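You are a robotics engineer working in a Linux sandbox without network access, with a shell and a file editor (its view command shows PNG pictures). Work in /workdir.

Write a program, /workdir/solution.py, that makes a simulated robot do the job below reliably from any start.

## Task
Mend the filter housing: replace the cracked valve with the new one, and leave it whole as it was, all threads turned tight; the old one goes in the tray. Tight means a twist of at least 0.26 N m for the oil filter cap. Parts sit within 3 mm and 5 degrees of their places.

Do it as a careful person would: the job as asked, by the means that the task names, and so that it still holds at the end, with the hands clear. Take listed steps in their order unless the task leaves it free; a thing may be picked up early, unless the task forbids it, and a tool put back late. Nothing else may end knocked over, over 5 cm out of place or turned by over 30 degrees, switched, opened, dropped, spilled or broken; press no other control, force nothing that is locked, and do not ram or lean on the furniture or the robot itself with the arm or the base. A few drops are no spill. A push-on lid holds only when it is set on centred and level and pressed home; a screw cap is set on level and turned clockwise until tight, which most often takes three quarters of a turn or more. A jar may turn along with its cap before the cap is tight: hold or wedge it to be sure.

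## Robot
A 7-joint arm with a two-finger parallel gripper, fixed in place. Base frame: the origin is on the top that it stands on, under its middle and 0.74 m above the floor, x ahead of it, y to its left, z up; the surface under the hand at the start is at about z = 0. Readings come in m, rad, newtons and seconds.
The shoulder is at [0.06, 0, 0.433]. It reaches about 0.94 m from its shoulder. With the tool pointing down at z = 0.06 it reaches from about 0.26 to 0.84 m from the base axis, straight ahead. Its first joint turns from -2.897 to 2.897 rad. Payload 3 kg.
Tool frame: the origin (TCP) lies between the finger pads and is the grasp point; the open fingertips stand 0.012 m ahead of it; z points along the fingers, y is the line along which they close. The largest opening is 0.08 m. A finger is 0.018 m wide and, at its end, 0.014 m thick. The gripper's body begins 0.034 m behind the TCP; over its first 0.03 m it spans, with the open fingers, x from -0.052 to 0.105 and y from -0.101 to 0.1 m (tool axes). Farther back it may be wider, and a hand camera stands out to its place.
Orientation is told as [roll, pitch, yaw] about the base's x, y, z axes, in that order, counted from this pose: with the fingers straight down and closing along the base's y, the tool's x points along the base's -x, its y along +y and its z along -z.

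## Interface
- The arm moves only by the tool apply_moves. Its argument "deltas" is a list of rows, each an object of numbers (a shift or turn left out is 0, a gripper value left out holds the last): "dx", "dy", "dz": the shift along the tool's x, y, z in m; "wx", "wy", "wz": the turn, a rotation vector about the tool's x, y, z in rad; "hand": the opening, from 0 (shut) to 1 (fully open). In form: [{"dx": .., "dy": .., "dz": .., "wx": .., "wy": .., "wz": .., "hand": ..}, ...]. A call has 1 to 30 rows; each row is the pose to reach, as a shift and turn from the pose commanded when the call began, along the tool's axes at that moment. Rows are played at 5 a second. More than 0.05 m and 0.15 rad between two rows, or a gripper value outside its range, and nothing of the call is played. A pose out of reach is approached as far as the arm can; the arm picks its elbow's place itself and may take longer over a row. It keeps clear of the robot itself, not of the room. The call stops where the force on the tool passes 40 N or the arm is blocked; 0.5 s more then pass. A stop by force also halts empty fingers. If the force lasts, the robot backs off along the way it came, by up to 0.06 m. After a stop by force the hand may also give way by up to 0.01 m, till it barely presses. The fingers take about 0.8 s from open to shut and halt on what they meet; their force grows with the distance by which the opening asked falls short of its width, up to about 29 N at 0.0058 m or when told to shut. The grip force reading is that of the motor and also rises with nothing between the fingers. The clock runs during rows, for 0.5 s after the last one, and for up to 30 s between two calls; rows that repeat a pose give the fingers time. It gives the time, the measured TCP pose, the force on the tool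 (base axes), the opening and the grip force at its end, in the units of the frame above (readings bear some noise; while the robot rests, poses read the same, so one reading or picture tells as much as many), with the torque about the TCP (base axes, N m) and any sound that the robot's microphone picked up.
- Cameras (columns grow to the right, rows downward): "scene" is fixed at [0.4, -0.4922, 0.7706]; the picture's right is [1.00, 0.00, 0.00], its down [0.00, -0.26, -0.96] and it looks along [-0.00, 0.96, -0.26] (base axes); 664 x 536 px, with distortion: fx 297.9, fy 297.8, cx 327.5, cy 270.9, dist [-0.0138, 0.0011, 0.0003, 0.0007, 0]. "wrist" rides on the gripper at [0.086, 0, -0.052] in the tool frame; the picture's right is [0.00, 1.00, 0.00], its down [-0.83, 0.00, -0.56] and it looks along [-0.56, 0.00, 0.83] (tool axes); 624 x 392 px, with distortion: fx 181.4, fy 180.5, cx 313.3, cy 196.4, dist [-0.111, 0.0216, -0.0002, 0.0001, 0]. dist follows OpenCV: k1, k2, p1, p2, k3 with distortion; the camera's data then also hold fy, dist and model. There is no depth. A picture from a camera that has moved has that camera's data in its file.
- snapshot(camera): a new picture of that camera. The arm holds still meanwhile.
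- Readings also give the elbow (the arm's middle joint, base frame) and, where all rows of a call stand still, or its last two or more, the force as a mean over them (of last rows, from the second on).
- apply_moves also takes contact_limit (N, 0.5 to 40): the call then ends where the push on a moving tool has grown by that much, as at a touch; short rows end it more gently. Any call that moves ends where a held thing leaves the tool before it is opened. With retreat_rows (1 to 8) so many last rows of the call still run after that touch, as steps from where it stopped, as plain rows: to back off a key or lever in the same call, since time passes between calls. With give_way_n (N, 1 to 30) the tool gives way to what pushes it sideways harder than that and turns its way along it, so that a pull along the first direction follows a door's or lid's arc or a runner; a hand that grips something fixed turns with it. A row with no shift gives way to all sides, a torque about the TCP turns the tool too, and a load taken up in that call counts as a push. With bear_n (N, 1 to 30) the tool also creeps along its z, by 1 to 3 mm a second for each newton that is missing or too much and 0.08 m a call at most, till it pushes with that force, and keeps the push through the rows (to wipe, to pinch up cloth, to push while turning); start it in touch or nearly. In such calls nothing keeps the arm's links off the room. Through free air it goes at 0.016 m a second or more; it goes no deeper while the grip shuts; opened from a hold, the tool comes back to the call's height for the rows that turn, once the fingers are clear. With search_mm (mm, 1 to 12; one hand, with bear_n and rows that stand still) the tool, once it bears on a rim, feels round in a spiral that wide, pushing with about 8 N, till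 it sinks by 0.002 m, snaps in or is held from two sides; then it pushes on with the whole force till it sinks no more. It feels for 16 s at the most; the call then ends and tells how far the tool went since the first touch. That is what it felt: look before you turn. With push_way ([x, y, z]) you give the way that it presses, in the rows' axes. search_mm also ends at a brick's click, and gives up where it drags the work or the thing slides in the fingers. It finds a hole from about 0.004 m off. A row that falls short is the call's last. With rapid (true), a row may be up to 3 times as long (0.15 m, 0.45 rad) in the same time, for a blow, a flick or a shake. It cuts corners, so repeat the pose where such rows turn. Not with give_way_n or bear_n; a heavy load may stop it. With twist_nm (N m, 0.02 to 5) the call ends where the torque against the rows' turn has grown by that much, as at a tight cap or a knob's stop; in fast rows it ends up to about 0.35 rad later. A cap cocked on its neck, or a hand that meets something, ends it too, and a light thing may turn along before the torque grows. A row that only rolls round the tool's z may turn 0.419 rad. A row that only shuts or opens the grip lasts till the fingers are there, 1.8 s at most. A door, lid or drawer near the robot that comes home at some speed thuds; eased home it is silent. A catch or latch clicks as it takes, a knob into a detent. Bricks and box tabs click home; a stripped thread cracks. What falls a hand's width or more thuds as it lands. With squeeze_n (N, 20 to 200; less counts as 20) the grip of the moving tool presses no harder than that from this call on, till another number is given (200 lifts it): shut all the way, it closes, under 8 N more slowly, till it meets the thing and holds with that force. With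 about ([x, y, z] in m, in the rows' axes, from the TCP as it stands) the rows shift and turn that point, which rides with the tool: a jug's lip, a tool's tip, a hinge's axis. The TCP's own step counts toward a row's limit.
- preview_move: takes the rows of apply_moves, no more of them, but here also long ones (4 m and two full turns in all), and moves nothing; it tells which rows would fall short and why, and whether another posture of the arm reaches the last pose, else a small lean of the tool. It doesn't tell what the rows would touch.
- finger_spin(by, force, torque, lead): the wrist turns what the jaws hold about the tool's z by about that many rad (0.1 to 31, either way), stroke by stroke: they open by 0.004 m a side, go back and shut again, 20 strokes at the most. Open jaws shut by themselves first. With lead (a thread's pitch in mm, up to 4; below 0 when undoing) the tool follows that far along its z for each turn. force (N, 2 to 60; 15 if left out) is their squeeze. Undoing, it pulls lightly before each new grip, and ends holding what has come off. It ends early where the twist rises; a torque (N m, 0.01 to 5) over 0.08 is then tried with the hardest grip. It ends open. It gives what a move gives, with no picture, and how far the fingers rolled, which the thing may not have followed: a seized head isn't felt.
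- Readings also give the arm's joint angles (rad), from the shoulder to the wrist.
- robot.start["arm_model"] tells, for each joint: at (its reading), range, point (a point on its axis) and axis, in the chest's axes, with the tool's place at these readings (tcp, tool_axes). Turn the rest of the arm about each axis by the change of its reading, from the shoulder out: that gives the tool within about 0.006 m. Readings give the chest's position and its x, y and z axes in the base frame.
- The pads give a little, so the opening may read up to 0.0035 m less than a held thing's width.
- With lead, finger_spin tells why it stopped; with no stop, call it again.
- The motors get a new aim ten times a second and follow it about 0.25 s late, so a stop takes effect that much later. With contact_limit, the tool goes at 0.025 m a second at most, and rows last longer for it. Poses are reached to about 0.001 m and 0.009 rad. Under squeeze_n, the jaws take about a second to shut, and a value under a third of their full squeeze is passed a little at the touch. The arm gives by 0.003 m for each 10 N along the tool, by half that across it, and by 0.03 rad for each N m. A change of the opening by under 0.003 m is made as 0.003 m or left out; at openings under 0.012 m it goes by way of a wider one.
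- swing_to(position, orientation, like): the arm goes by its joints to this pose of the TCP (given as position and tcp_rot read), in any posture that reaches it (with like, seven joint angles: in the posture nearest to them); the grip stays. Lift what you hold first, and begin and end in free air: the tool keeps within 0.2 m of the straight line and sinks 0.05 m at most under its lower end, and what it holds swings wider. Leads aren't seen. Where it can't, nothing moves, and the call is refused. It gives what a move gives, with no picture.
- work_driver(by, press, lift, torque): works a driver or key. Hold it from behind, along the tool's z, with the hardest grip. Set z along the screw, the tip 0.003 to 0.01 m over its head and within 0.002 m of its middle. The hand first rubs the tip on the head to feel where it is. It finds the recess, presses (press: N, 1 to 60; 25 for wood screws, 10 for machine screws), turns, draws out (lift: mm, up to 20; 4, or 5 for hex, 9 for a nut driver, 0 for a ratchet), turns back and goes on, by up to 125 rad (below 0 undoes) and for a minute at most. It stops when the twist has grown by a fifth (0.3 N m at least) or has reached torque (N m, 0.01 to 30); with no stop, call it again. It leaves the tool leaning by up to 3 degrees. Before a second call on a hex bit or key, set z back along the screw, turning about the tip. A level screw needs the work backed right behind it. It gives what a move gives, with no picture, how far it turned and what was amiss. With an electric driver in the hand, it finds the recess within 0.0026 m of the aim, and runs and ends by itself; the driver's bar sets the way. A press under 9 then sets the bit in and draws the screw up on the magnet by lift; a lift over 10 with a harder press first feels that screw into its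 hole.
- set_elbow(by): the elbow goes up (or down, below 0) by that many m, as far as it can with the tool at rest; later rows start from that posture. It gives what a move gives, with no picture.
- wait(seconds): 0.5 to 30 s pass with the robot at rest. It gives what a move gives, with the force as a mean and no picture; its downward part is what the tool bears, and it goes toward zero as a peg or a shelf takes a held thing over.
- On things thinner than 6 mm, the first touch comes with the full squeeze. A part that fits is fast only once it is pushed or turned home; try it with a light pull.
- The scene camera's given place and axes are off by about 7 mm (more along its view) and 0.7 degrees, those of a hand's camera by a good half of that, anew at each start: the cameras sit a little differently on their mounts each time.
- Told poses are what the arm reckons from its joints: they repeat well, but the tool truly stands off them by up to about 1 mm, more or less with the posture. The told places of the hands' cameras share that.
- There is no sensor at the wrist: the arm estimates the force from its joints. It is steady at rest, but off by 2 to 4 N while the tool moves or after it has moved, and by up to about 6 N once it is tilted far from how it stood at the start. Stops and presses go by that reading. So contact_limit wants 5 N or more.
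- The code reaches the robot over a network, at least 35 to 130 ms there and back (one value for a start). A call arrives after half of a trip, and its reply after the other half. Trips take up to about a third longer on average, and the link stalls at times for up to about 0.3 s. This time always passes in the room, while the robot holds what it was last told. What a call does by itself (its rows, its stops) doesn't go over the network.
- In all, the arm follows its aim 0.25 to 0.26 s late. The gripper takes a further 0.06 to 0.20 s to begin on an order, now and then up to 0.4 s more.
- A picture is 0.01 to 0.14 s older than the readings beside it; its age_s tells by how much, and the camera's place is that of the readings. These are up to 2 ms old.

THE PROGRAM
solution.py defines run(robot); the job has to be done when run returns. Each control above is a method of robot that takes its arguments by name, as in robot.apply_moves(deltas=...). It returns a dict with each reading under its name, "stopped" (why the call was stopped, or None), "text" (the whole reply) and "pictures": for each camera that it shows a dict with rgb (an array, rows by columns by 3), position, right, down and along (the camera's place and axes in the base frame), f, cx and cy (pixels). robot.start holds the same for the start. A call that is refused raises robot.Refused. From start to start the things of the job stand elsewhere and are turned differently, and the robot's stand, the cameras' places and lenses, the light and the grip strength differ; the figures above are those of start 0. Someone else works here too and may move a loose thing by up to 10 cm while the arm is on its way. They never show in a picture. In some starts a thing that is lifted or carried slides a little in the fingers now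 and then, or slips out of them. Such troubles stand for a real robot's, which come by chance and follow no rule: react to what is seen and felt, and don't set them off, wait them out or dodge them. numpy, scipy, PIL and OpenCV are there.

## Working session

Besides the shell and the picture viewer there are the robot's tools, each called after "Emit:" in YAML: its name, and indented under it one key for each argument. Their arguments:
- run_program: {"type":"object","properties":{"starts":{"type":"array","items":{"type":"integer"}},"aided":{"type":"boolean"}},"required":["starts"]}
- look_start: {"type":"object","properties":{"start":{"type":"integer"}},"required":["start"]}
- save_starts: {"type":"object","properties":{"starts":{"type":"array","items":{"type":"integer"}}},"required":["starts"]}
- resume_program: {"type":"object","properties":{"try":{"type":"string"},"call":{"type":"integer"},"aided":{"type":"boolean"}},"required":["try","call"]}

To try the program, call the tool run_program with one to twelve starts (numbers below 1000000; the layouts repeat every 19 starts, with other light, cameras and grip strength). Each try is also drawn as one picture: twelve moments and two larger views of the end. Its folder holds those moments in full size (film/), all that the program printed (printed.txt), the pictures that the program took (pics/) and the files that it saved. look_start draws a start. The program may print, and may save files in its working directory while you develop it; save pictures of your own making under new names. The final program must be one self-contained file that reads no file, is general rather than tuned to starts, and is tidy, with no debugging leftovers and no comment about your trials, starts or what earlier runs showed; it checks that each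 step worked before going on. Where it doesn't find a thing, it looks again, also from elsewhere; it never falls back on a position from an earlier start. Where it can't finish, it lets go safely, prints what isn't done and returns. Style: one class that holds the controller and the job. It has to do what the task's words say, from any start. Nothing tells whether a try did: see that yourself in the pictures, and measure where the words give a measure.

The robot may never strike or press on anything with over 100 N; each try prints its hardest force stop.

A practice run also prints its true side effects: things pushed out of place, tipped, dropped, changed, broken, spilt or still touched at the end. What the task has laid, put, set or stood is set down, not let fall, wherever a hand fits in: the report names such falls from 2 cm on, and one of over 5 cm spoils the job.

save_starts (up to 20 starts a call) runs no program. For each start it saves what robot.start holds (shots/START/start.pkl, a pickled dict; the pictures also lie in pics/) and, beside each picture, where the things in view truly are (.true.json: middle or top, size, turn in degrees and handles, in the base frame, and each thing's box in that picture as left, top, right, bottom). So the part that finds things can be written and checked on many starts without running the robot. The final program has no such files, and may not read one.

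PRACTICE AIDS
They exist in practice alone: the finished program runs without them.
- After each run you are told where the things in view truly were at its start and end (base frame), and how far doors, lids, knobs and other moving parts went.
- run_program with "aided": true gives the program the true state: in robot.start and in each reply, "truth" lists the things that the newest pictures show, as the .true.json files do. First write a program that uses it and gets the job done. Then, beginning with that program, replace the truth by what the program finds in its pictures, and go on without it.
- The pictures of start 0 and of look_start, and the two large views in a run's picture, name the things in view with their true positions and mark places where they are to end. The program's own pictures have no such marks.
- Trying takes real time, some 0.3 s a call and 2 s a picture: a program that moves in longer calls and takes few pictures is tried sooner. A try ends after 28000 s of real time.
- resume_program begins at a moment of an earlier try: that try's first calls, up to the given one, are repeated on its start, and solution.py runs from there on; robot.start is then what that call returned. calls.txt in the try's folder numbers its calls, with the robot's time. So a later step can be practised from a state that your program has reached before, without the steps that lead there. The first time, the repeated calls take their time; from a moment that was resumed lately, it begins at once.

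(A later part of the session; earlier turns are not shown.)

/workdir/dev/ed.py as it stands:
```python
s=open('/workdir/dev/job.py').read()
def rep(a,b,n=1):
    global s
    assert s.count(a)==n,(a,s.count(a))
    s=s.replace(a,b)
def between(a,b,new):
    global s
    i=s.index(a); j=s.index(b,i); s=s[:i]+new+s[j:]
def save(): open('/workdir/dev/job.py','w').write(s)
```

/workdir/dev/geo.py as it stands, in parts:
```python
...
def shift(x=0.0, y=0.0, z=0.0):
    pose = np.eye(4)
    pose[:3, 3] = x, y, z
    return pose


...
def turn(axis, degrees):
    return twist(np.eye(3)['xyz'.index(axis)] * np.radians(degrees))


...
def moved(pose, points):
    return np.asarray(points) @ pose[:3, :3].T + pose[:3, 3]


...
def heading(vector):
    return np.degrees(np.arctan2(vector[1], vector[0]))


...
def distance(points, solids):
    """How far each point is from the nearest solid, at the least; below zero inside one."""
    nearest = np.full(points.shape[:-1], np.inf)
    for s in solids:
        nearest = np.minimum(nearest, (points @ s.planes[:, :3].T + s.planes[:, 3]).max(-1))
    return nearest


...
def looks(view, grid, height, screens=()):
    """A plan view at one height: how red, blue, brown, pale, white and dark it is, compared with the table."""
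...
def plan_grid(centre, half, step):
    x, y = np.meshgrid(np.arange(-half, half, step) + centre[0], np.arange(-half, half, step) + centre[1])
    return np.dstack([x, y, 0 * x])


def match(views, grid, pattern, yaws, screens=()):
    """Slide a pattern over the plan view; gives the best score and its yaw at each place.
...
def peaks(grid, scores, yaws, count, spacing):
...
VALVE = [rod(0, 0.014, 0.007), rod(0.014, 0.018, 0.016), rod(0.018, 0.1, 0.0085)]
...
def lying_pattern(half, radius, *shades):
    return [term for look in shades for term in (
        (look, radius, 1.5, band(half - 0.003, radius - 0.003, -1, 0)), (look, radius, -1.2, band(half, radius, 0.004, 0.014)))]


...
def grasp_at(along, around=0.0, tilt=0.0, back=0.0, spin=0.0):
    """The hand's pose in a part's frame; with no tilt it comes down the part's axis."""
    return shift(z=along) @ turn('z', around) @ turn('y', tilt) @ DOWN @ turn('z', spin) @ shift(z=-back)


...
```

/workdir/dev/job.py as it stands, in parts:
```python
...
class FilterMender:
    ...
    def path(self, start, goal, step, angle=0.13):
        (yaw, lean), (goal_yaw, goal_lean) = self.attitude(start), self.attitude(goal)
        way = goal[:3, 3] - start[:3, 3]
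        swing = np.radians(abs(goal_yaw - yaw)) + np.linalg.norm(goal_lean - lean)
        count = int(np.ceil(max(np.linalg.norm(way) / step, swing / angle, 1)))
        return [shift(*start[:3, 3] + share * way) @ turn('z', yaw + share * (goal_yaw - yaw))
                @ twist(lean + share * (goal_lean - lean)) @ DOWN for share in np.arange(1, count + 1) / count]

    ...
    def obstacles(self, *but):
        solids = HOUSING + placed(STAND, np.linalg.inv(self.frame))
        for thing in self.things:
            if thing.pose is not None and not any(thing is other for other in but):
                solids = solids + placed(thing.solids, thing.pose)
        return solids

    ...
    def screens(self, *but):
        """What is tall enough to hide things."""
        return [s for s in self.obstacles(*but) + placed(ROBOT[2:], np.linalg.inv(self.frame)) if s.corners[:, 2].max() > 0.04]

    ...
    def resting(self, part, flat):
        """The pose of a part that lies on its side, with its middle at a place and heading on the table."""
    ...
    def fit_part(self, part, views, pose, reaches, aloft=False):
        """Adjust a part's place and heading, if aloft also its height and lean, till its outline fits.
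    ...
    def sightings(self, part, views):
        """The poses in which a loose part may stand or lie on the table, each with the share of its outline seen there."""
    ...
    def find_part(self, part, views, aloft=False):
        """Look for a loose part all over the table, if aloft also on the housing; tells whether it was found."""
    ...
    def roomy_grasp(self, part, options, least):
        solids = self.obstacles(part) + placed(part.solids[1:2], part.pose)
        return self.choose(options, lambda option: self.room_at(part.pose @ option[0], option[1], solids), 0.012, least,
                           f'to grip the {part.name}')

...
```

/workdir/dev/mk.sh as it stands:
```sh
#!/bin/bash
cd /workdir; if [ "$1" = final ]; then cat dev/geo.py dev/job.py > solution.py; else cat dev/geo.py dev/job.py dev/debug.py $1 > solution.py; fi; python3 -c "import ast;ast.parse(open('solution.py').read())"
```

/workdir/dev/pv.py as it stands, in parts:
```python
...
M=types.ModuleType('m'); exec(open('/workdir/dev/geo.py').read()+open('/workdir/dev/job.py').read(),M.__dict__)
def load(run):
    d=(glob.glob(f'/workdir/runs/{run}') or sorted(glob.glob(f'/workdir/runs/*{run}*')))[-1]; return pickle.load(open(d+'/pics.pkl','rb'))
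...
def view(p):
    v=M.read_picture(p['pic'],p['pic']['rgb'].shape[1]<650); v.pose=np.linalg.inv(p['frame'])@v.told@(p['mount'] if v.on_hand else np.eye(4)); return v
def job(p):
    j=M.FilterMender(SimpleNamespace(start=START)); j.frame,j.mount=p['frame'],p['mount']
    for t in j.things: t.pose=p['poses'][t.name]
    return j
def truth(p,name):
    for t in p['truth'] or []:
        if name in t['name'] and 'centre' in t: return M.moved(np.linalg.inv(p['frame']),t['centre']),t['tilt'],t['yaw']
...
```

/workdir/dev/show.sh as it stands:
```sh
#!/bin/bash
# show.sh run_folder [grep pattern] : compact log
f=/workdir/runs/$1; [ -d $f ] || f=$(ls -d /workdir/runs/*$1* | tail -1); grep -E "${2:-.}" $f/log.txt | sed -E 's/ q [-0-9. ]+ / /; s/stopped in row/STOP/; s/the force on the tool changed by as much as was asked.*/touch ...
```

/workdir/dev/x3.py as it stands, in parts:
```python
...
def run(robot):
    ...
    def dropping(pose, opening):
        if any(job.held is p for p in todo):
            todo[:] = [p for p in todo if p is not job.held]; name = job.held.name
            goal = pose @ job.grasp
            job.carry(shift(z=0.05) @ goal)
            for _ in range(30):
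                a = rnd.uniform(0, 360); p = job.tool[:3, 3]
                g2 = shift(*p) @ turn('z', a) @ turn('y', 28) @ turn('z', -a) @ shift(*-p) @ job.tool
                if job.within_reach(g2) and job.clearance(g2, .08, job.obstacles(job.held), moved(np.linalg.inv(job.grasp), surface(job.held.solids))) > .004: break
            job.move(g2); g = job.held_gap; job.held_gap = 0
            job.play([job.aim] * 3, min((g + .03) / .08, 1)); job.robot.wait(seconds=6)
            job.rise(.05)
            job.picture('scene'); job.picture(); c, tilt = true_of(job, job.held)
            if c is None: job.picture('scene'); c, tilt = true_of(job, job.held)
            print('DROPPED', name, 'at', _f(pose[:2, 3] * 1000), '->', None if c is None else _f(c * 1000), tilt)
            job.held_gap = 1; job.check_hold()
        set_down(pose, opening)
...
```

```bash
cd /workdir; cat > /tmp/e3.py <<'EOF'
import sys; sys.path.insert(0,'/workdir/dev')
from ed import *
between('''    def any_grasp(self, part, at_a_pinch=True):''','''        options = []
        for opening, arounds''','''    def body_grasp(self, part):
        """A way to pick up the lying cap or element across its body; the cap, at a pinch, by its flange's faces."""
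        options = [(grasp_at(share * part.length, around, tilt, part.girth / 2 - 0.026 - 0.00025 * -abs(tilt + 90), spin),
                    min(part.girth + play, 0.08), part.girth) for play, tilt, around, share, spin in product(
            (0.024, 0.011), (-90, -70, -110), (0, 15, -15, 23, -23, 30, -30), (0.5, 0.35, 0.65, 0.2, 0.8), (0, 180))]
        try:
            return self.roomy_grasp(part, options, 0)
        except NoRoom:
            if part is self.cap:
                options += [(grasp_at(0.0145, around, -90, 0.0465, spin), 0.02, 0.005)
                            for around, spin in product((0, 15, -15, 30, -30), (90, 270))]
        return self.roomy_grasp(part, options, -0.007)

    def any_grasp(self, part, at_a_pinch=True):
        """A way to pick up a lying part: across its body; a valve also by its flange's faces, beside or above the tube."""
        if part.solids is not VALVE:
            return self.body_grasp(part)
''')
save()
EOF
python3 /tmp/e3.py; time OMP_NUM_THREADS=1 python3 dev/mc3.py 8 v | cut -c1-100
```

```text
('cap', 'leaflet', 'FAIL') 3
('cap', 'leaflet', 'w5') 27
('cap', 'leaflet', 'w66') 1
('cap', 'plate+', 'FAIL') 2
('cap', 'plate+', 'w5') 6
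('cap', 'plate+', 'w66') 11
('cap', 'plate-', 'w66') 17
('element', 'leaflet', 'FAIL') 35
('element', 'plate+', 'FAIL') 8
('element', 'plate+', 'w54') 10
('element', 'plate-', 'FAIL') 2
('element', 'plate-', 'w54') 15
max cpu 6
('element', 'leaflet', 'FAIL', 0, array([159., 207.]), 1)
('element', 'leaflet', 'FAIL', 0, array([161., 207.]), 1)
('element', 'leaflet', 'FAIL', 1, array([-47., 151.]), 2)
('element', 'leaflet', 'FAIL', 1, array([-165.,  155.]), 1)
('element', 'plate+', 'FAIL', 1, array([-22.,  77.]), 2)
('element', 'leaflet', 'FAIL', 2, array([161., 171.]), 1)
('element', 'leaflet', 'FAIL', 2, array([-40., 171.]), 2)
('element', 'plate+', 'FAIL', 2, array([107.,  77.]), 2)
('element', 'leaflet', 'FAIL', 3, array([-75., 178.]), 1)
('element', 'leaflet', 'FAIL', 3, array([-131.,  180.]), 1)
('element', 'leaflet', 'FAIL', 4, array([160., 220.]), 1)
('element', 'leaflet', 'FAIL', 4, array([ 64., 196.]), 1)
('element', 'leaflet', 'FAIL', 5, array([116.,  75.]), 2)
('element', 'leaflet', 'FAIL', 5, array([93., 75.]), 2)
('element', 'plate+', 'FAIL', 5, array([67., 77.]), 2)
('element', 'leaflet', 'FAIL', 6, array([40., 99.]), 2)
('element', 'leaflet', 'FAIL', 6, array([46., 99.]), 2)
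('element', 'plate+', 'FAIL', 6, array([-24.,  77.]), 2)
('element', 'leaflet', 'FAIL', 7, array([115., 147.]), 2)
('element', 'leaflet', 'FAIL', 7, array([191., 147.]), 1)
('cap', 'plate+', 'FAIL', 8, array([-26.,  81.]), 3)
('element', 'plate+', 'FAIL', 8, array([71., 77.]), 2)
('element', 'leaflet', 'FAIL', 9, array([138., 115.]), 1)
('element', 'leaflet', 'FAIL', 9, array([-60., 108.]), 1)
('element', 'plate+', 'FAIL', 9, array([83., 77.]), 2)
('element', 'plate-', 'FAIL', 9, array([ 56., -77.]), 2)
('element', 'leaflet', 'FAIL', 10, array([-113.,  156.]), 2)
('element', 'leaflet', 'FAIL', 10, array([ 47., 145.]), 2)
('element', 'leaflet', 'FAIL', 11, array([-93., 208.]), 1)
('element', 'leaflet', 'FAIL', 11, array([189., 198.]), 1)
('element', 'plate-', 'FAIL', 11, array([ 27., -77.]), 2)
('cap', 'leaflet', 'FAIL', 12, array([-71., 114.]), 3)
('element', 'leaflet', 'FAIL', 12, array([ 63., 145.]), 2)
('cap', 'leaflet', 'FAIL', 12, array([ -2., 126.]), 3)
('element', 'leaflet', 'FAIL', 12, array([133., 158.]), 1)
('element', 'plate+', 'FAIL', 12, array([80., 77.]), 2)
('element', 'leaflet', 'FAIL', 13, array([-61.,  95.]), 1)
('element', 'leaflet', 'FAIL', 13, array([ 94., 106.]), 1)
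('element', 'leaflet', 'FAIL', 14, array([-73., 159.]), 1)
('element', 'leaflet', 'FAIL', 14, array([-17., 159.]), 1)
('element', 'leaflet', 'FAIL', 15, array([-41., 117.]), 1)
('element', 'leaflet', 'FAIL', 15, array([77., 78.]), 1)
('cap', 'plate+', 'FAIL', 15, array([41., 81.]), 3)
('element', 'leaflet', 'FAIL', 16, array([-130.,  126.]), 2)
('element', 'plate+', 'FAIL', 16, array([85., 77.]), 2)
('element', 'leaflet', 'FAIL', 17, array([ 72., 133.]), 1)
('cap', 'leaflet', 'FAIL', 17, array([ 56., 126.]), 3)
('element', 'leaflet', 'FAIL', 17, array([-18., 136.]), 2)
('element', 'leaflet', 'FAIL', 18, array([ 52., 187.]), 1)
('element', 'leaflet', 'FAIL', 18, array([104., 189.]), 1)
real	2m23.558s
user	4m34.337s
sys	0m3.449s
```

```bash
cd /workdir; sed -i "s/turn('y', 28)/turn('y', TILT)/; s/^DROP = .*/DROP = ['cap']; SEED = 0; TILT = 28/" dev/x3.py; dev/mk.sh dev/x3.py
```

```text
(no output)
```

Emit:
run_program:
  starts: [7,10]
  aided: true

```text
start 7: the program ran to its end; ended at 391 s after 184 calls; force stops 0; side effects: none; picture: runs/042_start7/film.png
truly, at the start (base frame, m): new valve middle [0.367, 0.552, 0.013], turned 38.0 degrees; oil filter cap middle [0.23, 0.435, 0.106], turned 45.0 degrees; scrap tray top [0.506, 0.555, 0.004], turned 45.0 degrees; leaflet middle [0.108, 0.685, 0.133], turned 44.0 degrees; valve holder middle [0.392, 0.64, 0.01], turned 45.0 degrees; tray middle [0.506, 0.555, 0.014], turned 45.0 degrees
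truly, at the end (base frame, m): oil filter element middle [0.23, 0.435, 0.092], turned 45.0 degrees; new valve middle [0.367, 0.552, 0.013], turned 38.0 degrees; oil filter cap middle [0.212, 0.241, 0.058], turned -122.0 degrees; cracked valve middle [0.23, 0.435, 0.078], turned 45.0 degrees; scrap tray top [0.506, 0.555, 0.004], turned 45.0 degrees
DROPPED cap at -150 110 -> -28 125 36 95
remove_cap: the cap slipped out of the fingers
calls 184 sim 391.0 cpu 46

start 10: the program ran to its end; ended at 247 s after 118 calls; force stops 0; side effects: none; picture: runs/042_start10/film.png
truly, at the start (base frame, m): new valve middle [0.333, 0.732, 0.013], turned 96.0 degrees; oil filter cap middle [0.265, 0.47, 0.106], turned 45.0 degrees; scrap tray top [0.541, 0.591, 0.004], turned 45.0 degrees; leaflet middle [0.009, 0.598, 0.133], turned 40.0 degrees
truly, at the end (base frame, m): oil filter element middle [0.265, 0.47, 0.092], turned 45.0 degrees; new valve middle [0.333, 0.732, 0.013], turned 96.0 degrees; oil filter cap middle [0.25, 0.265, 0.058], turned 98.0 degrees; scrap tray top [0.541, 0.591, 0.004], turned 45.0 degrees; valve holder middle [0.428, 0.675, 0.01], turned 45.0 degrees; tray middle [0.541, 0.591, 0.014], turned 45.0 degrees
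DROPPED cap at -110 -165 -> -156 -135 58 0
remove_cap: the cap slipped out of the fingers
calls 118 sim 246.6 cpu 26
```

```bash
cd /workdir; dev/show.sh 042_start7 "FOUND cap|TROUBLE|shut_on<take|feel<|HOLD|let_go<set" 150 | tail -42
```

```text
   HOLD cap err -0.4 -0.7 1.0 tilt 0.3/0
   TROUBLE the cap slipped out of the fingers
   FOUND cap -28.5 125.3 35.6 err -0.9 0.3 -0.4 tilt 94/95
   TROUBLE there is no room to grip the cap
   TROUBLE there is no room to grip the cap
   FOUND cap -27.0 124.3 35.6 err 0.6 -0.7 -0.4 tilt 94/95
124 feel<take<lay_handy t266 p -57.8 95.7 87.6 F -1 1 2 Tz0.20 gap19.6 
125 feel<take<lay_handy t267 p -57.2 95.7 83.8 F -1 1 2 Tz0.14 gap19.6 
126 set_fingers<shut_on<take t268 p -57.1 95.7 83.8 F -2 1 2 Tz0.14 gap3.4 
127 set_fingers<shut_on<take t269 p -57.1 95.8 83.7 F -2 1 2 Tz0.14 gap3.4 
   HOLD cap err 0.1 -0.4 1.3 tilt 94.4/95
135 feel<set_down<dropping t292 p 99.8 -119.7 90.7 F -1 -0 1 Tz0.08 gap3.4 
136 feel<set_down<dropping t294 p 100.6 -119.3 85.3 F -1 1 2 Tz0.16 gap3.4 STOP 8: touch
137 set_fingers<let_go<set_down t295 p 100.0 -119.5 85.2 F -1 1 1 Tz0.13 gap17.4 
   NOT FOUND cap 104 -159 36
   FOUND cap 104.0 -158.7 35.6 err -0.4 -0.0 -0.4 tilt 94/95
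   FOUND cap 103.9 -160.8 35.6 err -0.5 -2.1 -0.4 tilt 94/95
169 feel<take<stand_up t362 p 103.7 -186.5 40.9 F -2 1 1 Tz0.10 gap80.0 
170 feel<take<stand_up t364 p 103.6 -186.6 36.7 F -2 2 2 Tz0.14 gap80.0 
171 set_fingers<shut_on<take t366 p 103.7 -186.5 36.7 F -2 1 2 Tz0.15 gap64.7 
172 set_fingers<shut_on<take t367 p 103.7 -186.5 36.7 F -2 2 2 Tz0.18 gap64.7 
   HOLD cap err 0.5 -0.5 0.7 tilt 0.1/1
179 feel<set_down<dropping t384 p -147.7 -127.1 89.7 F -2 -0 2 Tz0.14 gap64.7 
180 feel<set_down<dropping t386 p -147.2 -127.0 84.7 F -1 1 3 Tz0.18 gap64.7 STOP 9: touch
181 set_fingers<let_go<set_down t387 p -147.2 -127.0 84.7 F -1 1 3 Tz0.19 gap79.8 
```

```bash
cd /workdir; cat > /tmp/e4.py <<'EOF'
import sys; sys.path.insert(0,'/workdir/dev')
from ed import *
between('''        options = [(grasp_at(share * part.length, around, tilt, part.girth / 2 - 0.026''','''        try:
            return self.roomy_grasp(part, options, 0)''','''        options = []
        for play, lean, around, share, spin in product((0.024, 0.011), (0, 20, -20), (0, 15, -15, 23, -23, 30, -30),
                                                       (0.5, 0.35, 0.65, 0.2, 0.8), (0, 180)):
            back = part.girth / 2 - 0.026 + 0.00025 * abs(lean)
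            options.append((grasp_at(share * part.length, around, lean - 90, back, spin), min(part.girth + play, 0.08), part.girth))
''')
save()
EOF
python3 /tmp/e4.py; sed -i "s/^DROP = .*/DROP = ['cap', 'element']; SEED = 1; TILT = 45/; s/job.carry(shift(z=0.05) @ goal)/job.carry(shift(z=0.022) @ goal)/" dev/x3.py; dev/mk.sh dev/x3.py
```

```text
(no output)
```

Emit:
run_program:
  starts: [0,3,5,8,10,12,14,16]
  aided: true

```text
start 0: the program ran to its end; ended at 739 s after 269 calls; force stops 0; side effects: none; picture: runs/043_start0/film.png
truly, at the start (base frame, m): new valve middle [0.274, 0.618, 0.013], turned -174.0 degrees; oil filter cap middle [0.23, 0.364, 0.106], turned 45.0 degrees; scrap tray top [0.505, 0.485, 0.004], turned 45.0 degrees; tray middle [0.505, 0.485, 0.014], turned 45.0 degrees; valve holder middle [0.392, 0.569, 0.01], turned 45.0 degrees
truly, at the end (base frame, m): oil filter element middle [0.23, 0.364, 0.092], turned 45.0 degrees; new valve middle [0.274, 0.618, 0.013], turned -174.0 degrees; oil filter cap middle [0.045, 0.362, 0.036], turned -162.0 degrees; scrap tray top [0.505, 0.485, 0.004], turned 45.0 degrees
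DROPPED cap at -150 140 -> -133 129 36 95
remove_cap: the cap slipped out of the fingers
remove_cap: the cap was not found
remove_cap: the cap was not found
remove_cap: the cap was not found
remove_cap: the cap was not found
remove_cap: the cap was not found
remove_cap: the cap was not found
remove_cap: the cap was not found
Not done: remove cap, remove element, <lambda>, <lambda>, <lambda>, <lambda>
calls 269 sim 738.7 cpu 311

start 3: the program ran to its end; ended at 551 s after 267 calls; force stops 0; side effects: none; picture: runs/043_start3/film.png
truly, at the start (base frame, m): new valve middle [0.609, -0.28, 0.016], turned -170.0 degrees; oil filter cap middle [0.47, -0.265, 0.106], turned -45.0 degrees; scrap tray top [0.59, -0.541, 0.004], turned -45.0 degrees; leaflet middle [0.701, -0.086, 0.133], turned -47.0 degrees
truly, at the end (base frame, m): oil filter element middle [0.506, -0.047, 0.027], turned -137.0 degrees; new valve middle [0.609, -0.28, 0.016], turned -170.0 degrees; oil filter cap middle [0.277, -0.247, 0.058], turned 123.0 degrees; cracked valve middle [0.469, -0.264, 0.079], turned -45.0 degrees; scrap tray top [0.59, -0.541, 0.004], turned -45.0 degrees; valve holder middle [0.675, -0.428, 0.01], turned -45.0 degrees; leaflet middle [0.701, -0.086, 0.133], turned -47.0 degrees; tray middle [0.59, -0.541, 0.014], turned -45.0 degrees
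DROPPED cap at -150 140 -> -169 104 36 95
remove_cap: the cap slipped out of the fingers
DROPPED element at -150 110 -> -129 180 27 90
remove_element: the element slipped out of the fingers
remove_element: there is no room to grip the element
remove_element: there is no room to grip the element
remove_element: there is no room to grip the element
remove_element: there is no room to grip the element
remove_element: there is no room to grip the element
remove_element: there is no room to grip the element
remove_element: there is no room to grip the element
Not done: remove element, <lambda>, <lambda>, <lambda>, <lambda>
calls 267 sim 550.8 cpu 110

start 5: the program ran to its end; ended at 328 s after 160 calls; force stops 0; side effects: none; picture: runs/043_start5/film.png
truly, at the start (base frame, m): new valve middle [0.492, 0.362, 0.013], turned 14.0 degrees; oil filter cap middle [0.336, 0.4, 0.106], turned 45.0 degrees; scrap tray top [0.611, 0.52, 0.004], turned 45.0 degrees
truly, at the end (base frame, m): oil filter element middle [0.396, 0.198, 0.046], turned 81.0 degrees; new valve middle [0.492, 0.362, 0.013], turned 14.0 degrees; oil filter cap middle [0.294, 0.185, 0.058], turned -88.0 degrees; cracked valve middle [0.334, 0.399, 0.079], turned 45.0 degrees; scrap tray top [0.611, 0.52, 0.004], turned 45.0 degrees; valve holder middle [0.498, 0.605, 0.01], turned 45.0 degrees; tray middle [0.611, 0.52, 0.014], turned 45.0 degrees; leaflet middle [0.282, 0.62, 0.133], turned 44.0 degrees
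remove_cap: the cap slipped out of the fingers
DROPPED element at -130 -195 -> -100 -185 46 0
remove_element: the element slipped out of the fingers
calls 160 sim 328.0 cpu 36

start 8: the program ran to its end; ended at 557 s after 262 calls; force stops 0; side effects: none; picture: runs/043_start8/film.png
truly, at the start (base frame, m): new valve middle [0.466, 0.465, 0.013], turned -109.0 degrees; oil filter cap middle [0.301, 0.435, 0.106], turned 45.0 degrees; scrap tray top [0.576, 0.555, 0.004], turned 45.0 degrees; leaflet middle [0.19, 0.575, 0.133], turned 44.0 degrees
truly, at the end (base frame, m): oil filter element middle [0.359, 0.22, 0.046], turned 23.0 degrees; new valve middle [0.466, 0.465, 0.013], turned -109.0 degrees; oil filter cap middle [0.282, 0.239, 0.058], turned -112.0 degrees; cracked valve middle [0.299, 0.434, 0.079], turned 45.0 degrees; scrap tray top [0.576, 0.555, 0.004], turned 45.0 degrees; leaflet middle [0.19, 0.575, 0.133], turned 44.0 degrees; tray middle [0.576, 0.555, 0.014], turned 45.0 degrees
DROPPED cap at -110 -195 -> -101 -165 36 95
remove_cap: the cap slipped out of the fingers
DROPPED element at -110 -195 -> -82 -207 27 90
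remove_element: the element slipped out of the fingers
calls 262 sim 556.6 cpu 75

start 10: the program ran to its end; ended at 810 s after 335 calls; force stops 0; side effects: none; picture: runs/043_start10/film.png
truly, at the start (base frame, m): new valve middle [0.333, 0.732, 0.013], turned 96.0 degrees; oil filter cap middle [0.265, 0.47, 0.106], turned 45.0 degrees; scrap tray top [0.541, 0.591, 0.004], turned 45.0 degrees; leaflet middle [0.009, 0.598, 0.133], turned 40.0 degrees
truly, at the end (base frame, m): oil filter element middle [0.265, 0.47, 0.092], turned 45.0 degrees; new valve middle [0.333, 0.732, 0.013], turned 96.0 degrees; oil filter cap middle [0.445, 0.417, 0.036], turned -97.0 degrees; scrap tray top [0.541, 0.591, 0.004], turned 45.0 degrees
DROPPED cap at -110 -165 -> -108 -145 36 95
remove_cap: the cap slipped out of the fingers
remove_cap: the cap was not found
remove_cap: the cap was not found
remove_cap: the cap was not found
remove_cap: the cap was not found
remove_cap: the cap was not found
remove_cap: the cap was not found
remove_cap: the cap was not found
Not done: remove cap, remove element, <lambda>, <lambda>, <lambda>, <lambda>
calls 335 sim 809.8 cpu 326

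start 12: the program ran to its end; ended at 438 s after 220 calls; force stops 0; side effects: none; picture: runs/043_start12/film.png
truly, at the start (base frame, m): new valve middle [0.069, -0.674, 0.013], turned -141.0 degrees; oil filter cap middle [0.145, -0.52, 0.106], turned -90.0 degrees; scrap tray top [0.035, -0.8, 0.004], turned -90.0 degrees
truly, at the end (base frame, m): oil filter element middle [0.27, -0.543, 0.046], turned -52.0 degrees; new valve middle [0.069, -0.674, 0.013], turned -141.0 degrees; oil filter cap middle [0.021, -0.371, 0.058], turned 60.0 degrees; cracked valve middle [0.146, -0.519, 0.079], turned -90.0 degrees; scrap tray top [0.035, -0.8, 0.004], turned -90.0 degrees; valve holder middle [0.175, -0.78, 0.01], turned -90.0 degrees; tray middle [0.035, -0.8, 0.014], turned -90.0 degrees
DROPPED cap at -150 -125 -> -118 -181 36 95
remove_cap: the cap slipped out of the fingers
DROPPED element at 70 110 -> 22 126 46 0
remove_element: the element slipped out of the fingers
calls 220 sim 437.9 cpu 60

start 14: the program ran to its end; ended at 492 s after 241 calls; force stops 0; side effects: none; picture: runs/043_start14/film.png
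truly, at the start (base frame, m): new valve middle [0.239, 0.609, 0.013], turned 112.0 degrees; oil filter cap middle [0.265, 0.47, 0.106], turned 45.0 degrees; scrap tray top [0.541, 0.591, 0.004], turned 45.0 degrees
truly, at the end (base frame, m): oil filter element middle [0.325, 0.255, 0.046], turned -91.0 degrees; new valve middle [0.239, 0.609, 0.013], turned 112.0 degrees; oil filter cap middle [0.247, 0.276, 0.058], turned 85.0 degrees; cracked valve middle [0.263, 0.47, 0.079], turned 45.0 degrees; scrap tray top [0.541, 0.591, 0.004], turned 45.0 degrees; tray middle [0.541, 0.591, 0.014], turned 45.0 degrees
DROPPED cap at -130 -125 -> -134 -130 36 95
remove_cap: the cap slipped out of the fingers
DROPPED element at -150 110 -> -147 100 27 90
remove_element: the element slipped out of the fingers
calls 240 sim 492.3 cpu 74

start 16: the program ran to its end; ended at 316 s after 158 calls; force stops 0; side effects: none; picture: runs/043_start16/film.png
truly, at the start (base frame, m): new valve middle [0.443, 0.472, 0.016], turned -164.0 degrees; oil filter cap middle [0.3, 0.435, 0.106], turned 45.0 degrees; scrap tray top [0.576, 0.555, 0.004], turned 45.0 degrees
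truly, at the end (base frame, m): oil filter element middle [0.273, 0.259, 0.046], turned 9.0 degrees; new valve middle [0.443, 0.472, 0.016], turned -164.0 degrees; oil filter cap middle [0.406, 0.18, 0.058], turned -80.0 degrees; cracked valve middle [0.299, 0.434, 0.079], turned 45.0 degrees; scrap tray top [0.576, 0.555, 0.004], turned 45.0 degrees; valve holder middle [0.463, 0.64, 0.01], turned 45.0 degrees; tray middle [0.576, 0.555, 0.014], turned 45.0 degrees; leaflet middle [0.158, 0.607, 0.133], turned 36.0 degrees
DROPPED cap at -110 -165 -> -106 -255 58 0
remove_cap: the cap slipped out of the fingers
DROPPED element at -110 -125 -> -144 -105 46 0
remove_element: the element slipped out of the fingers
calls 158 sim 315.8 cpu 35
```

```bash
cd /workdir; for r in 043_start0 043_start10; do echo == $r; dev/show.sh $r "fit cap|FOUND cap|TROUBLE|shut_on<take|let_go<set|snapshot.*survey" 110 | awk '/slipped/{f=1} f' | head -34; done
```

```text
== 043_start0
   TROUBLE the cap slipped out of the fingers
98 snapshot picture<picture_from<survey
101 snapshot picture<picture_from<survey
105 snapshot picture<picture_from<survey
109 snapshot picture<picture_from<survey
   NOT FOUND cap -133 129 36
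112 snapshot picture<picture_from<survey
117 snapshot picture<picture_from<survey
   NOT FOUND cap -133 129 36
   TROUBLE the cap was not found
123 snapshot picture<picture_from<survey
126 snapshot picture<picture_from<survey
130 snapshot picture<picture_from<survey
134 snapshot picture<picture_from<survey
   NOT FOUND cap -133 129 36
137 snapshot picture<picture_from<survey
142 snapshot picture<picture_from<survey
   NOT FOUND cap -133 129 36
   TROUBLE the cap was not found
148 snapshot picture<picture_from<survey
151 snapshot picture<picture_from<survey
155 snapshot picture<picture_from<survey
159 snapshot picture<picture_from<survey
   NOT FOUND cap -133 129 36
162 snapshot picture<picture_from<survey
167 snapshot picture<picture_from<survey
   NOT FOUND cap -133 129 36
   TROUBLE the cap was not found
173 snapshot picture<picture_from<survey
176 snapshot picture<picture_from<survey
180 snapshot picture<picture_from<survey
184 snapshot picture<picture_from<survey
   NOT FOUND cap -133 129 36
187 snapshot picture<picture_from<survey
== 043_start10
   TROUBLE the cap slipped out of the fingers
94 snapshot picture<picture_from<survey
97 snapshot picture<picture_from<survey
101 snapshot picture<picture_from<survey
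105 snapshot picture<picture_from<survey
   fit cap -110 -146 36 h7 t94 share 0.82
   FOUND cap -109.7 -145.5 35.6 err -1.5 -0.4 -0.4 tilt 94/95
   TROUBLE there is no room to grip the cap
   fit cap -108 -145 36 h7 t94 share 0.72
   FOUND cap -107.8 -144.6 35.6 err 0.4 0.6 -0.4 tilt 94/95
119 set_fingers<shut_on<take t258 p -107.5 -144.7 42.9 F 0 1 1 Tz0.17 gap64.9 
120 set_fingers<shut_on<take t259 p -107.5 -144.7 42.9 F 0 1 1 Tz0.17 gap64.9 
128 set_fingers<let_go<set_down t272 p 100.0 -160.4 42.8 F -0 0 0 Tz0.13 gap78.9 
   NOT FOUND cap 90 -165 36
138 snapshot picture<picture_from<survey
141 snapshot picture<picture_from<survey
145 snapshot picture<picture_from<survey
149 snapshot picture<picture_from<survey
   NOT FOUND cap 90 -165 36
152 snapshot picture<picture_from<survey
158 snapshot picture<picture_from<survey
   NOT FOUND cap 90 -165 36
   TROUBLE the cap was not found
167 snapshot picture<picture_from<survey
170 snapshot picture<picture_from<survey
174 snapshot picture<picture_from<survey
178 snapshot picture<picture_from<survey
   NOT FOUND cap 90 -165 36
181 snapshot picture<picture_from<survey
187 snapshot picture<picture_from<survey
   NOT FOUND cap 90 -165 36
   TROUBLE the cap was not found
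196 snapshot picture<picture_from<survey
199 snapshot picture<picture_from<survey
```

```bash
cd /workdir; cat > dev/t33.py <<'EOF'
# t33.py RUN part n n n n : dark plan view at the lying height, pattern peaks
import sys,os; sys.path.insert(0,'dev')
from pv import *
rows=[]
for a in sys.argv[1:]:
    run,name,ns=a.split(':'); ns=[int(n) for n in ns.split(',')]
    P=[p for p in load(run) if p['n'] in ns]; j=job(P[-1]); part=getattr(j,name); part.pose=None; V=[view(p) for p in P]
    grid=M.plan_grid((0.1,0),0.38,0.0025)
    s,y=M.match(V,grid,part.lying,range(0,360,6),j.screens(part))
    s[M.distance(grid+[0,0,.012],j.obstacles(part))<.003]=-9
    print(run,[(round(float(sc),2),(p[:2,3]*1000).round(),round(M.heading(p[:3,0]))) for sc,p in M.peaks(grid,s,y,5,.04)])
    print([(round(sh,2),(M.moved(p,[0,0,part.length/2])*1000).round()) for sh,p in j.sightings(part,V)])
    L=[M.looks(v,grid,part.lying[0][1],j.screens(part))['dark'] for v in V]
    a=cv2.cvtColor(cv2.resize(np.uint8(255*np.nan_to_num(np.nanmean(L,0),nan=.25))[::-1],(300,300)),cv2.COLOR_GRAY2BGR)
    rows.append(np.hstack([a]+[cv2.resize(np.uint8(v.rgb[:300,:,::-1]),(624,300)) for v in V[1:3]]))
cv2.imwrite('tmp/s.png',np.vstack(rows))
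EOF
python3 dev/t33.py 043_start0:cap:98,101,105,109 043_start10:cap:138,141,145,149 2>/dev/null
```

```text
043_start0 [(0.98, array([-122.,  118.]), 18), (0.96, array([-120.,  158.]), 156), (0.61, array([ 345., -292.]), 66), (0.56, array([ 343., -380.]), 108), (0.55, array([ 343., -335.]), 72)]
[(np.float64(0.17), array([-122.,  116.,   36.])), (np.float64(0.25), array([-131.,  162.,   36.])), (np.float64(0.19), array([ 336., -295.,   36.])), (np.float64(0.11), array([ 347., -380.,   36.]))]
043_start10 [(1.1, array([  78., -140.]), 36), (0.98, array([  98., -175.]), 90), (0.73, array([ 343., -360.]), 72), (0.73, array([ 343., -297.]), 108), (0.55, array([-75.,  45.]), 156)]
[(np.float64(0.19), array([  71., -142.,   58.])), (np.float64(0.2), array([  69., -146.,   36.])), (np.float64(0.36), array([  94., -163.,   36.])), (np.float64(0.22), array([ 332., -359.,   36.])), (np.float64(0.23), array([ 335., -307.,   36.]))]
```

View /workdir/tmp/s.png

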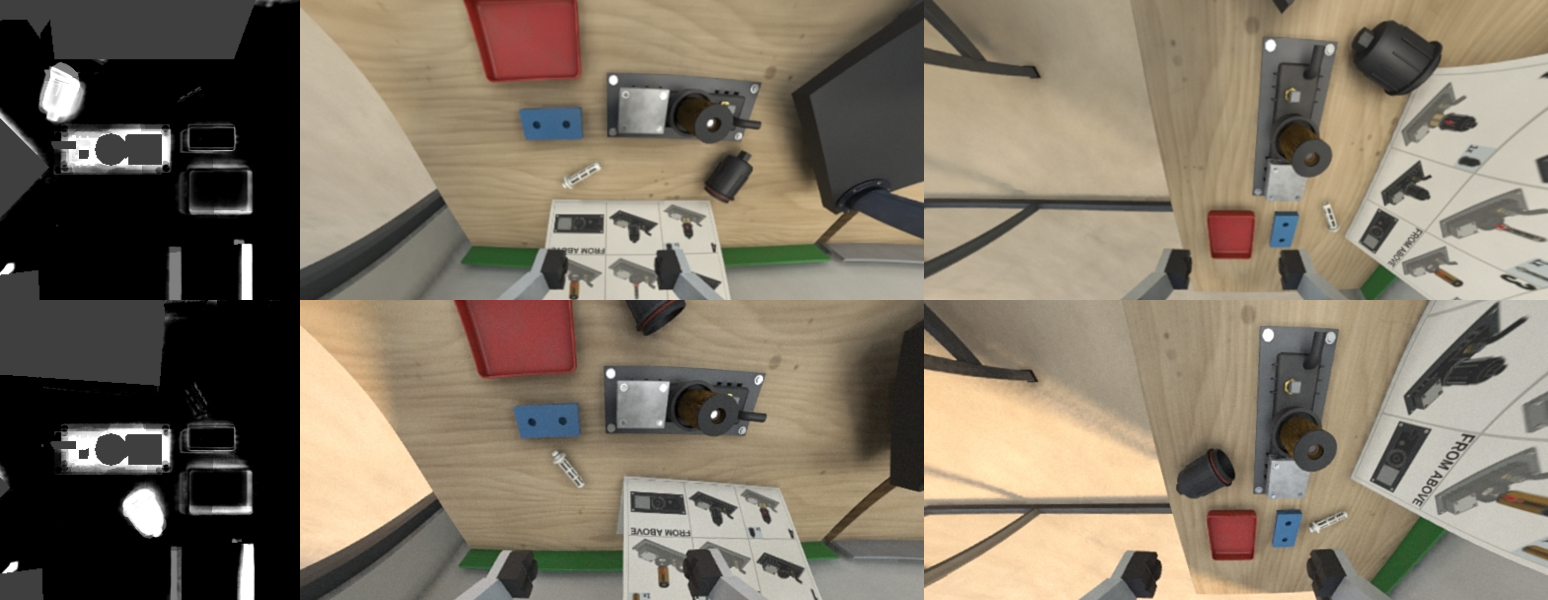

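```bash
cd /workdir; cat > dev/t34.py <<'EOF'
# data set: groups of four survey pictures with a lying cap or element
import sys,os; sys.path.insert(0,'dev')
from pv import *
D=[]
for d in sorted(glob.glob('runs/03[3-9]_*')+glob.glob('runs/04[0-9]_*')):
    try: P=pickle.load(open(d+'/pics.pkl','rb'))
    except Exception: continue
    seen=set(); i=0
    while i<len(P)-3:
        G=P[i:i+4]
        if all('survey' in p['who'] for p in G):
            for name,tn in (('cap','filter cap'),('element','filter element')):
                T=[t for t in (truth(p,tn) for p in G) if t]
                if T and G[-1]['poses'][name] is None and T[-1][0][2]<.07 and T[-1][0][2]>0:
                    key=(name,)+tuple((T[-1][0]*50).round())
                    if key not in seen: seen.add(key); D.append((d[5:],name,T[-1],G))
            i+=4
        else: i+=1
pickle.dump(D,open('tmp/lying.pkl','wb')); print(len(D),sum(x[2][1]>60 for x in D))
EOF
python3 dev/t34.py
cat > dev/t35.py <<'EOF'
import sys,os,time; sys.path.insert(0,'dev')
from pv import *
from multiprocessing import Pool
D=pickle.load(open('tmp/lying.pkl','rb'))
def go(k):
    run,name,T,G=D[k]; j=job(G[-1]); part=getattr(j,name); V=[view(p) for p in G]; t=time.process_time()
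    S=[]; f=j.sightings
    def rec(*a):
        for s in f(*a): S.append(s[0]); yield s
    j.sightings=rec
    ok=j.find_part(part,V)
    e=np.linalg.norm(M.moved(part.pose,[0,0,part.length/2])-T[0])*1000 if ok else -1
    return run,name,(T[0]*1000).round(),T[1],'err %.0f'%e,'share %.2f #%d'%(max(S,default=0),np.argmax(S) if S else -1),'cpu %.0f'%(time.process_time()-t),'' if ok and e<5 else '<<<'
R=Pool(2).map(go,range(len(D)),1)
for r in R:
    if r[-1] or len(sys.argv)>1 and r[3]>60: print(*r)
print(sum(not r[-1] for r in R),'of',len(R))
EOF
OMP_NUM_THREADS=1 python3 dev/t35.py v 2>/dev/null
```

```text
44 22
035_start65 element [-195. -219.   46.] 0 err 541 share 0.55 #4 cpu 12 <<<
038_start2 element [-55. 148.  27.] 90 err 1 share 0.80 #5 cpu 12 
038_start6 element [  12. -124.   26.] 90 err 2 share 0.86 #1 cpu 9 
038_start6 element [ -14. -156.   27.] 90 err 1 share 0.92 #2 cpu 10 
038_start8 element [ -48. -185.   27.] 90 err 1 share 0.81 #2 cpu 10 
038_start8 element [ -29. -180.   27.] 90 err 1 share 0.77 #4 cpu 11 
040_start83 cap [262.  98.  36.] 95 err 2 share 0.78 #2 cpu 7 
041_start10 cap [-226. -188.   36.] 95 err 2 share 0.81 #1 cpu 7 
041_start10 cap [-223. -191.   36.] 95 err 1 share 0.95 #2 cpu 8 
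041_start10 cap [-238. -162.   36.] 95 err 3 share 0.84 #3 cpu 10 
041_start7 cap [  2. 139.  35.] 94 err 2 share 0.76 #2 cpu 8 
042_start7 cap [-28. 125.  36.] 95 err 1 share 0.79 #1 cpu 8 
042_start7 cap [ 104. -159.   36.] 95 err 1 share 0.91 #1 cpu 8 
043_start0 cap [-133.  129.   36.] 95 err -1 share 0.25 #1 cpu 11 <<<
043_start10 cap [-108. -145.   36.] 95 err 2 share 0.82 #3 cpu 11 
043_start10 cap [  90. -165.   36.] 95 err -1 share 0.36 #2 cpu 10 <<<
043_start12 cap [-118. -181.   36.] 95 err -1 share 0.42 #1 cpu 11 <<<
043_start14 cap [-134. -130.   36.] 95 err -1 share 0.25 #3 cpu 12 <<<
043_start14 element [-147.  100.   27.] 90 err 1 share 0.88 #1 cpu 11 
043_start3 cap [-169.  104.   36.] 95 err 1 share 0.85 #2 cpu 9 
043_start3 element [-129.  180.   27.] 90 err 1 share 0.74 #0 cpu 13 
043_start8 cap [-101. -165.   36.] 95 err -1 share 0.34 #4 cpu 11 <<<
043_start8 element [ -82. -207.   27.] 90 err 1 share 0.98 #3 cpu 11 
38 of 44
```

```bash
cd /workdir; cat > dev/t36.py <<'EOF'
# coarse guess quality under different blends
import sys,os,time,warnings; sys.path.insert(0,'dev'); warnings.simplefilter('ignore')
from pv import *
from multiprocessing import Pool
D=[d for d in pickle.load(open('tmp/lying.pkl','rb')) if d[2][1]>60]
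def match(L,grid,pattern,yaws,bp,bn):
    step=.0025; maps=[]
    for look,h,w,_ in pattern:
        st=np.array([l[look] for l in L]); maps.append(np.float32(np.nan_to_num((bp if w>0 else bn)(st),nan=.25)))
    x,y=np.meshgrid(*[np.arange(-36,37)*step]*2); best,by=np.full(grid.shape[:2],-9.),np.zeros(grid.shape[:2])
    for yaw in yaws:
        c,s=np.cos(np.radians(yaw)),np.sin(np.radians(yaw)); sc=0
        for im,(_,_,w,reg) in zip(maps,pattern):
            m=reg(c*x+s*y,c*y-s*x); sc=sc+w*cv2.filter2D(im,-1,np.float32(m/m.sum()),borderType=cv2.BORDER_REPLICATE)
        by[sc>best]=yaw; best=np.maximum(best,sc)
    return best,by
mean=lambda s:np.nanmean(s,0); mn=lambda s:np.nanmin(s,0); sq=lambda s:np.nanmean(s,0)**3
def go(k):
    run,name,T,G=D[k]; j=job(G[-1]); part=getattr(j,name); V=[view(p) for p in G]
    grid=M.plan_grid((0.1,0),0.38,0.0025); L=[M.looks(v,grid,part.lying[0][1],j.screens(part)) for v in V]
    sh,ref=max((j.fit_part(part,V,j.resting(part,M.shift(*T[0][:2])@M.turn('z',a)),(8,4,2)) for a in range(0,360,30)),key=lambda f:f[0]); h=M.heading(ref[:3,2])
    out=[]
    big=M.lying_pattern(.055,.041,'dark') if name=='cap' else M.lying_pattern(.05,.031,'dark','brown')
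    for pat,bp,bn in ((part.lying,mean,mean),(part.lying,mean,mn),(part.lying,mean,sq),(big,mean,mean),(big,mean,sq)):
        s,y=match(L,grid,pat,range(0,180,6),bp,bn); s[M.distance(grid+[0,0,.012],j.obstacles(part))<.003]=-9
        pk=M.peaks(grid,s,y,4,.04); i=int(np.argmin([np.linalg.norm(p[:2,3]-T[0][:2]) for _,p in pk])); p=pk[i][1]
        out.append('#%d %2.0f %3.0f %.1f|'%(i,np.linalg.norm(p[:2,3]-T[0][:2])*1000,(M.heading(p[:3,0])-h+90)%180-90,pk[i][0]))
    return run[:11].ljust(11),name[:3],'%.2f'%sh,*out
for r in Pool(2).map(go,range(len(D)),1): print(*r)
EOF
OMP_NUM_THREADS=1 python3 dev/t36.py 2>&1
```

```text
038_start2  ele 0.78 #3 20   3 0.9| #3 20   3 1.0| #2 17   3 1.0| #2 17   3 0.8| #1 13   3 0.9|
038_start6  ele 0.87 #0  8  -4 1.2| #0  7  -4 1.5| #0  7  -4 1.4| #0  8 -10 1.2| #0  7 -10 1.4|
038_start6  ele 0.91 #0  5  -0 1.4| #0  4   6 1.6| #0  4  -0 1.6| #0  5  -0 1.5| #0  4  -0 1.6|
038_start8  ele 0.93 #0 16  -8 1.2| #0 12 -14 1.4| #0 10  -8 1.4| #0  8  -8 1.3| #0  4  -2 1.5|
038_start8  ele 0.95 #0 16  -2 1.3| #0  3  -2 1.5| #0  3  -2 1.5| #0  5  -8 1.4| #0  5  -2 1.6|
040_start83 cap 0.76 #0  9  -5 1.1| #0  7   1 1.3| #0  7   1 1.3| #0  5   7 1.3| #0  5   1 1.4|
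041_start10 cap 0.85 #2 18  -4 1.0| #1 16  -4 1.0| #2 18  -4 1.0| #1 15  -4 1.0| #1 18  -4 1.0|
041_start10 cap 0.98 #1 23  -4 1.0| #1 23  -4 1.0| #1 23  -4 1.0| #1 16  -4 1.0| #1 20  -4 1.0|
041_start10 cap 0.86 #2  4  -3 0.9| #0 31  -3 1.2| #1 10  -3 1.0| #1  9  -9 1.0| #1 12  -9 1.0|
041_start7  cap 0.75 #0 21   5 1.1| #0 10   5 1.2| #0 10  -1 1.2| #0  9   5 1.1| #0  8  -7 1.2|
042_start7  cap 0.85 #0 18  -9 0.9| #0 11  -9 1.2| #0 15  -3 1.1| #0 11  -3 1.1| #0  9  -3 1.3|
042_start7  cap 0.91 #0 12  -5 1.1| #0  6   1 1.4| #0  9   1 1.3| #0  6  -5 1.2| #0  6  -5 1.3|
043_start0  cap 0.81 #0 15 -51 1.0| #0 15   3 1.3| #0 15   3 1.1| #0 14   3 1.1| #0  9  -3 1.3|
043_start10 cap 0.83 #1  6   5 1.0| #0  4   5 1.2| #0  4   5 1.2| #1  3  11 1.1| #0  4   5 1.2|
043_start10 cap 0.91 #1 13 -31 1.0| #0  9  -1 1.3| #0  9  -1 1.3| #0  9   5 1.2| #0  6  -1 1.4|
043_start12 cap 0.82 #1 16  11 1.0| #0 18   5 1.1| #0 18   5 1.2| #0 14   5 1.1| #0 14   5 1.3|
043_start14 cap 0.72 #1 15 -45 0.9| #0 10  -9 1.2| #0 10  -9 1.2| #0  6  27 1.1| #0  7  15 1.3|
043_start14 ele 0.88 #1 17   6 1.0| #0 18  -6 1.2| #0 10  -0 1.2| #0  5  -0 1.1| #0  7  -0 1.2|
043_start3  cap 0.84 #0 14   4 1.0| #0 12  -2 1.3| #0 12  -8 1.2| #0  1  -2 1.1| #0  4  -2 1.3|
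043_start3  ele 0.73 #0 18   8 0.9| #0 10  14 1.1| #0 16   8 1.1| #0 10   8 0.9| #0  8   8 1.0|
043_start8  cap 0.90 #1 15  45 0.9| #0 11  -3 1.3| #0 11  -3 1.2| #0 11   9 1.1| #0  6   9 1.3|
043_start8  ele 1.00 #0 19   1 1.1| #0 16   1 1.3| #0 16   1 1.3| #0 16  -5 1.1| #0  4   1 1.3|
```

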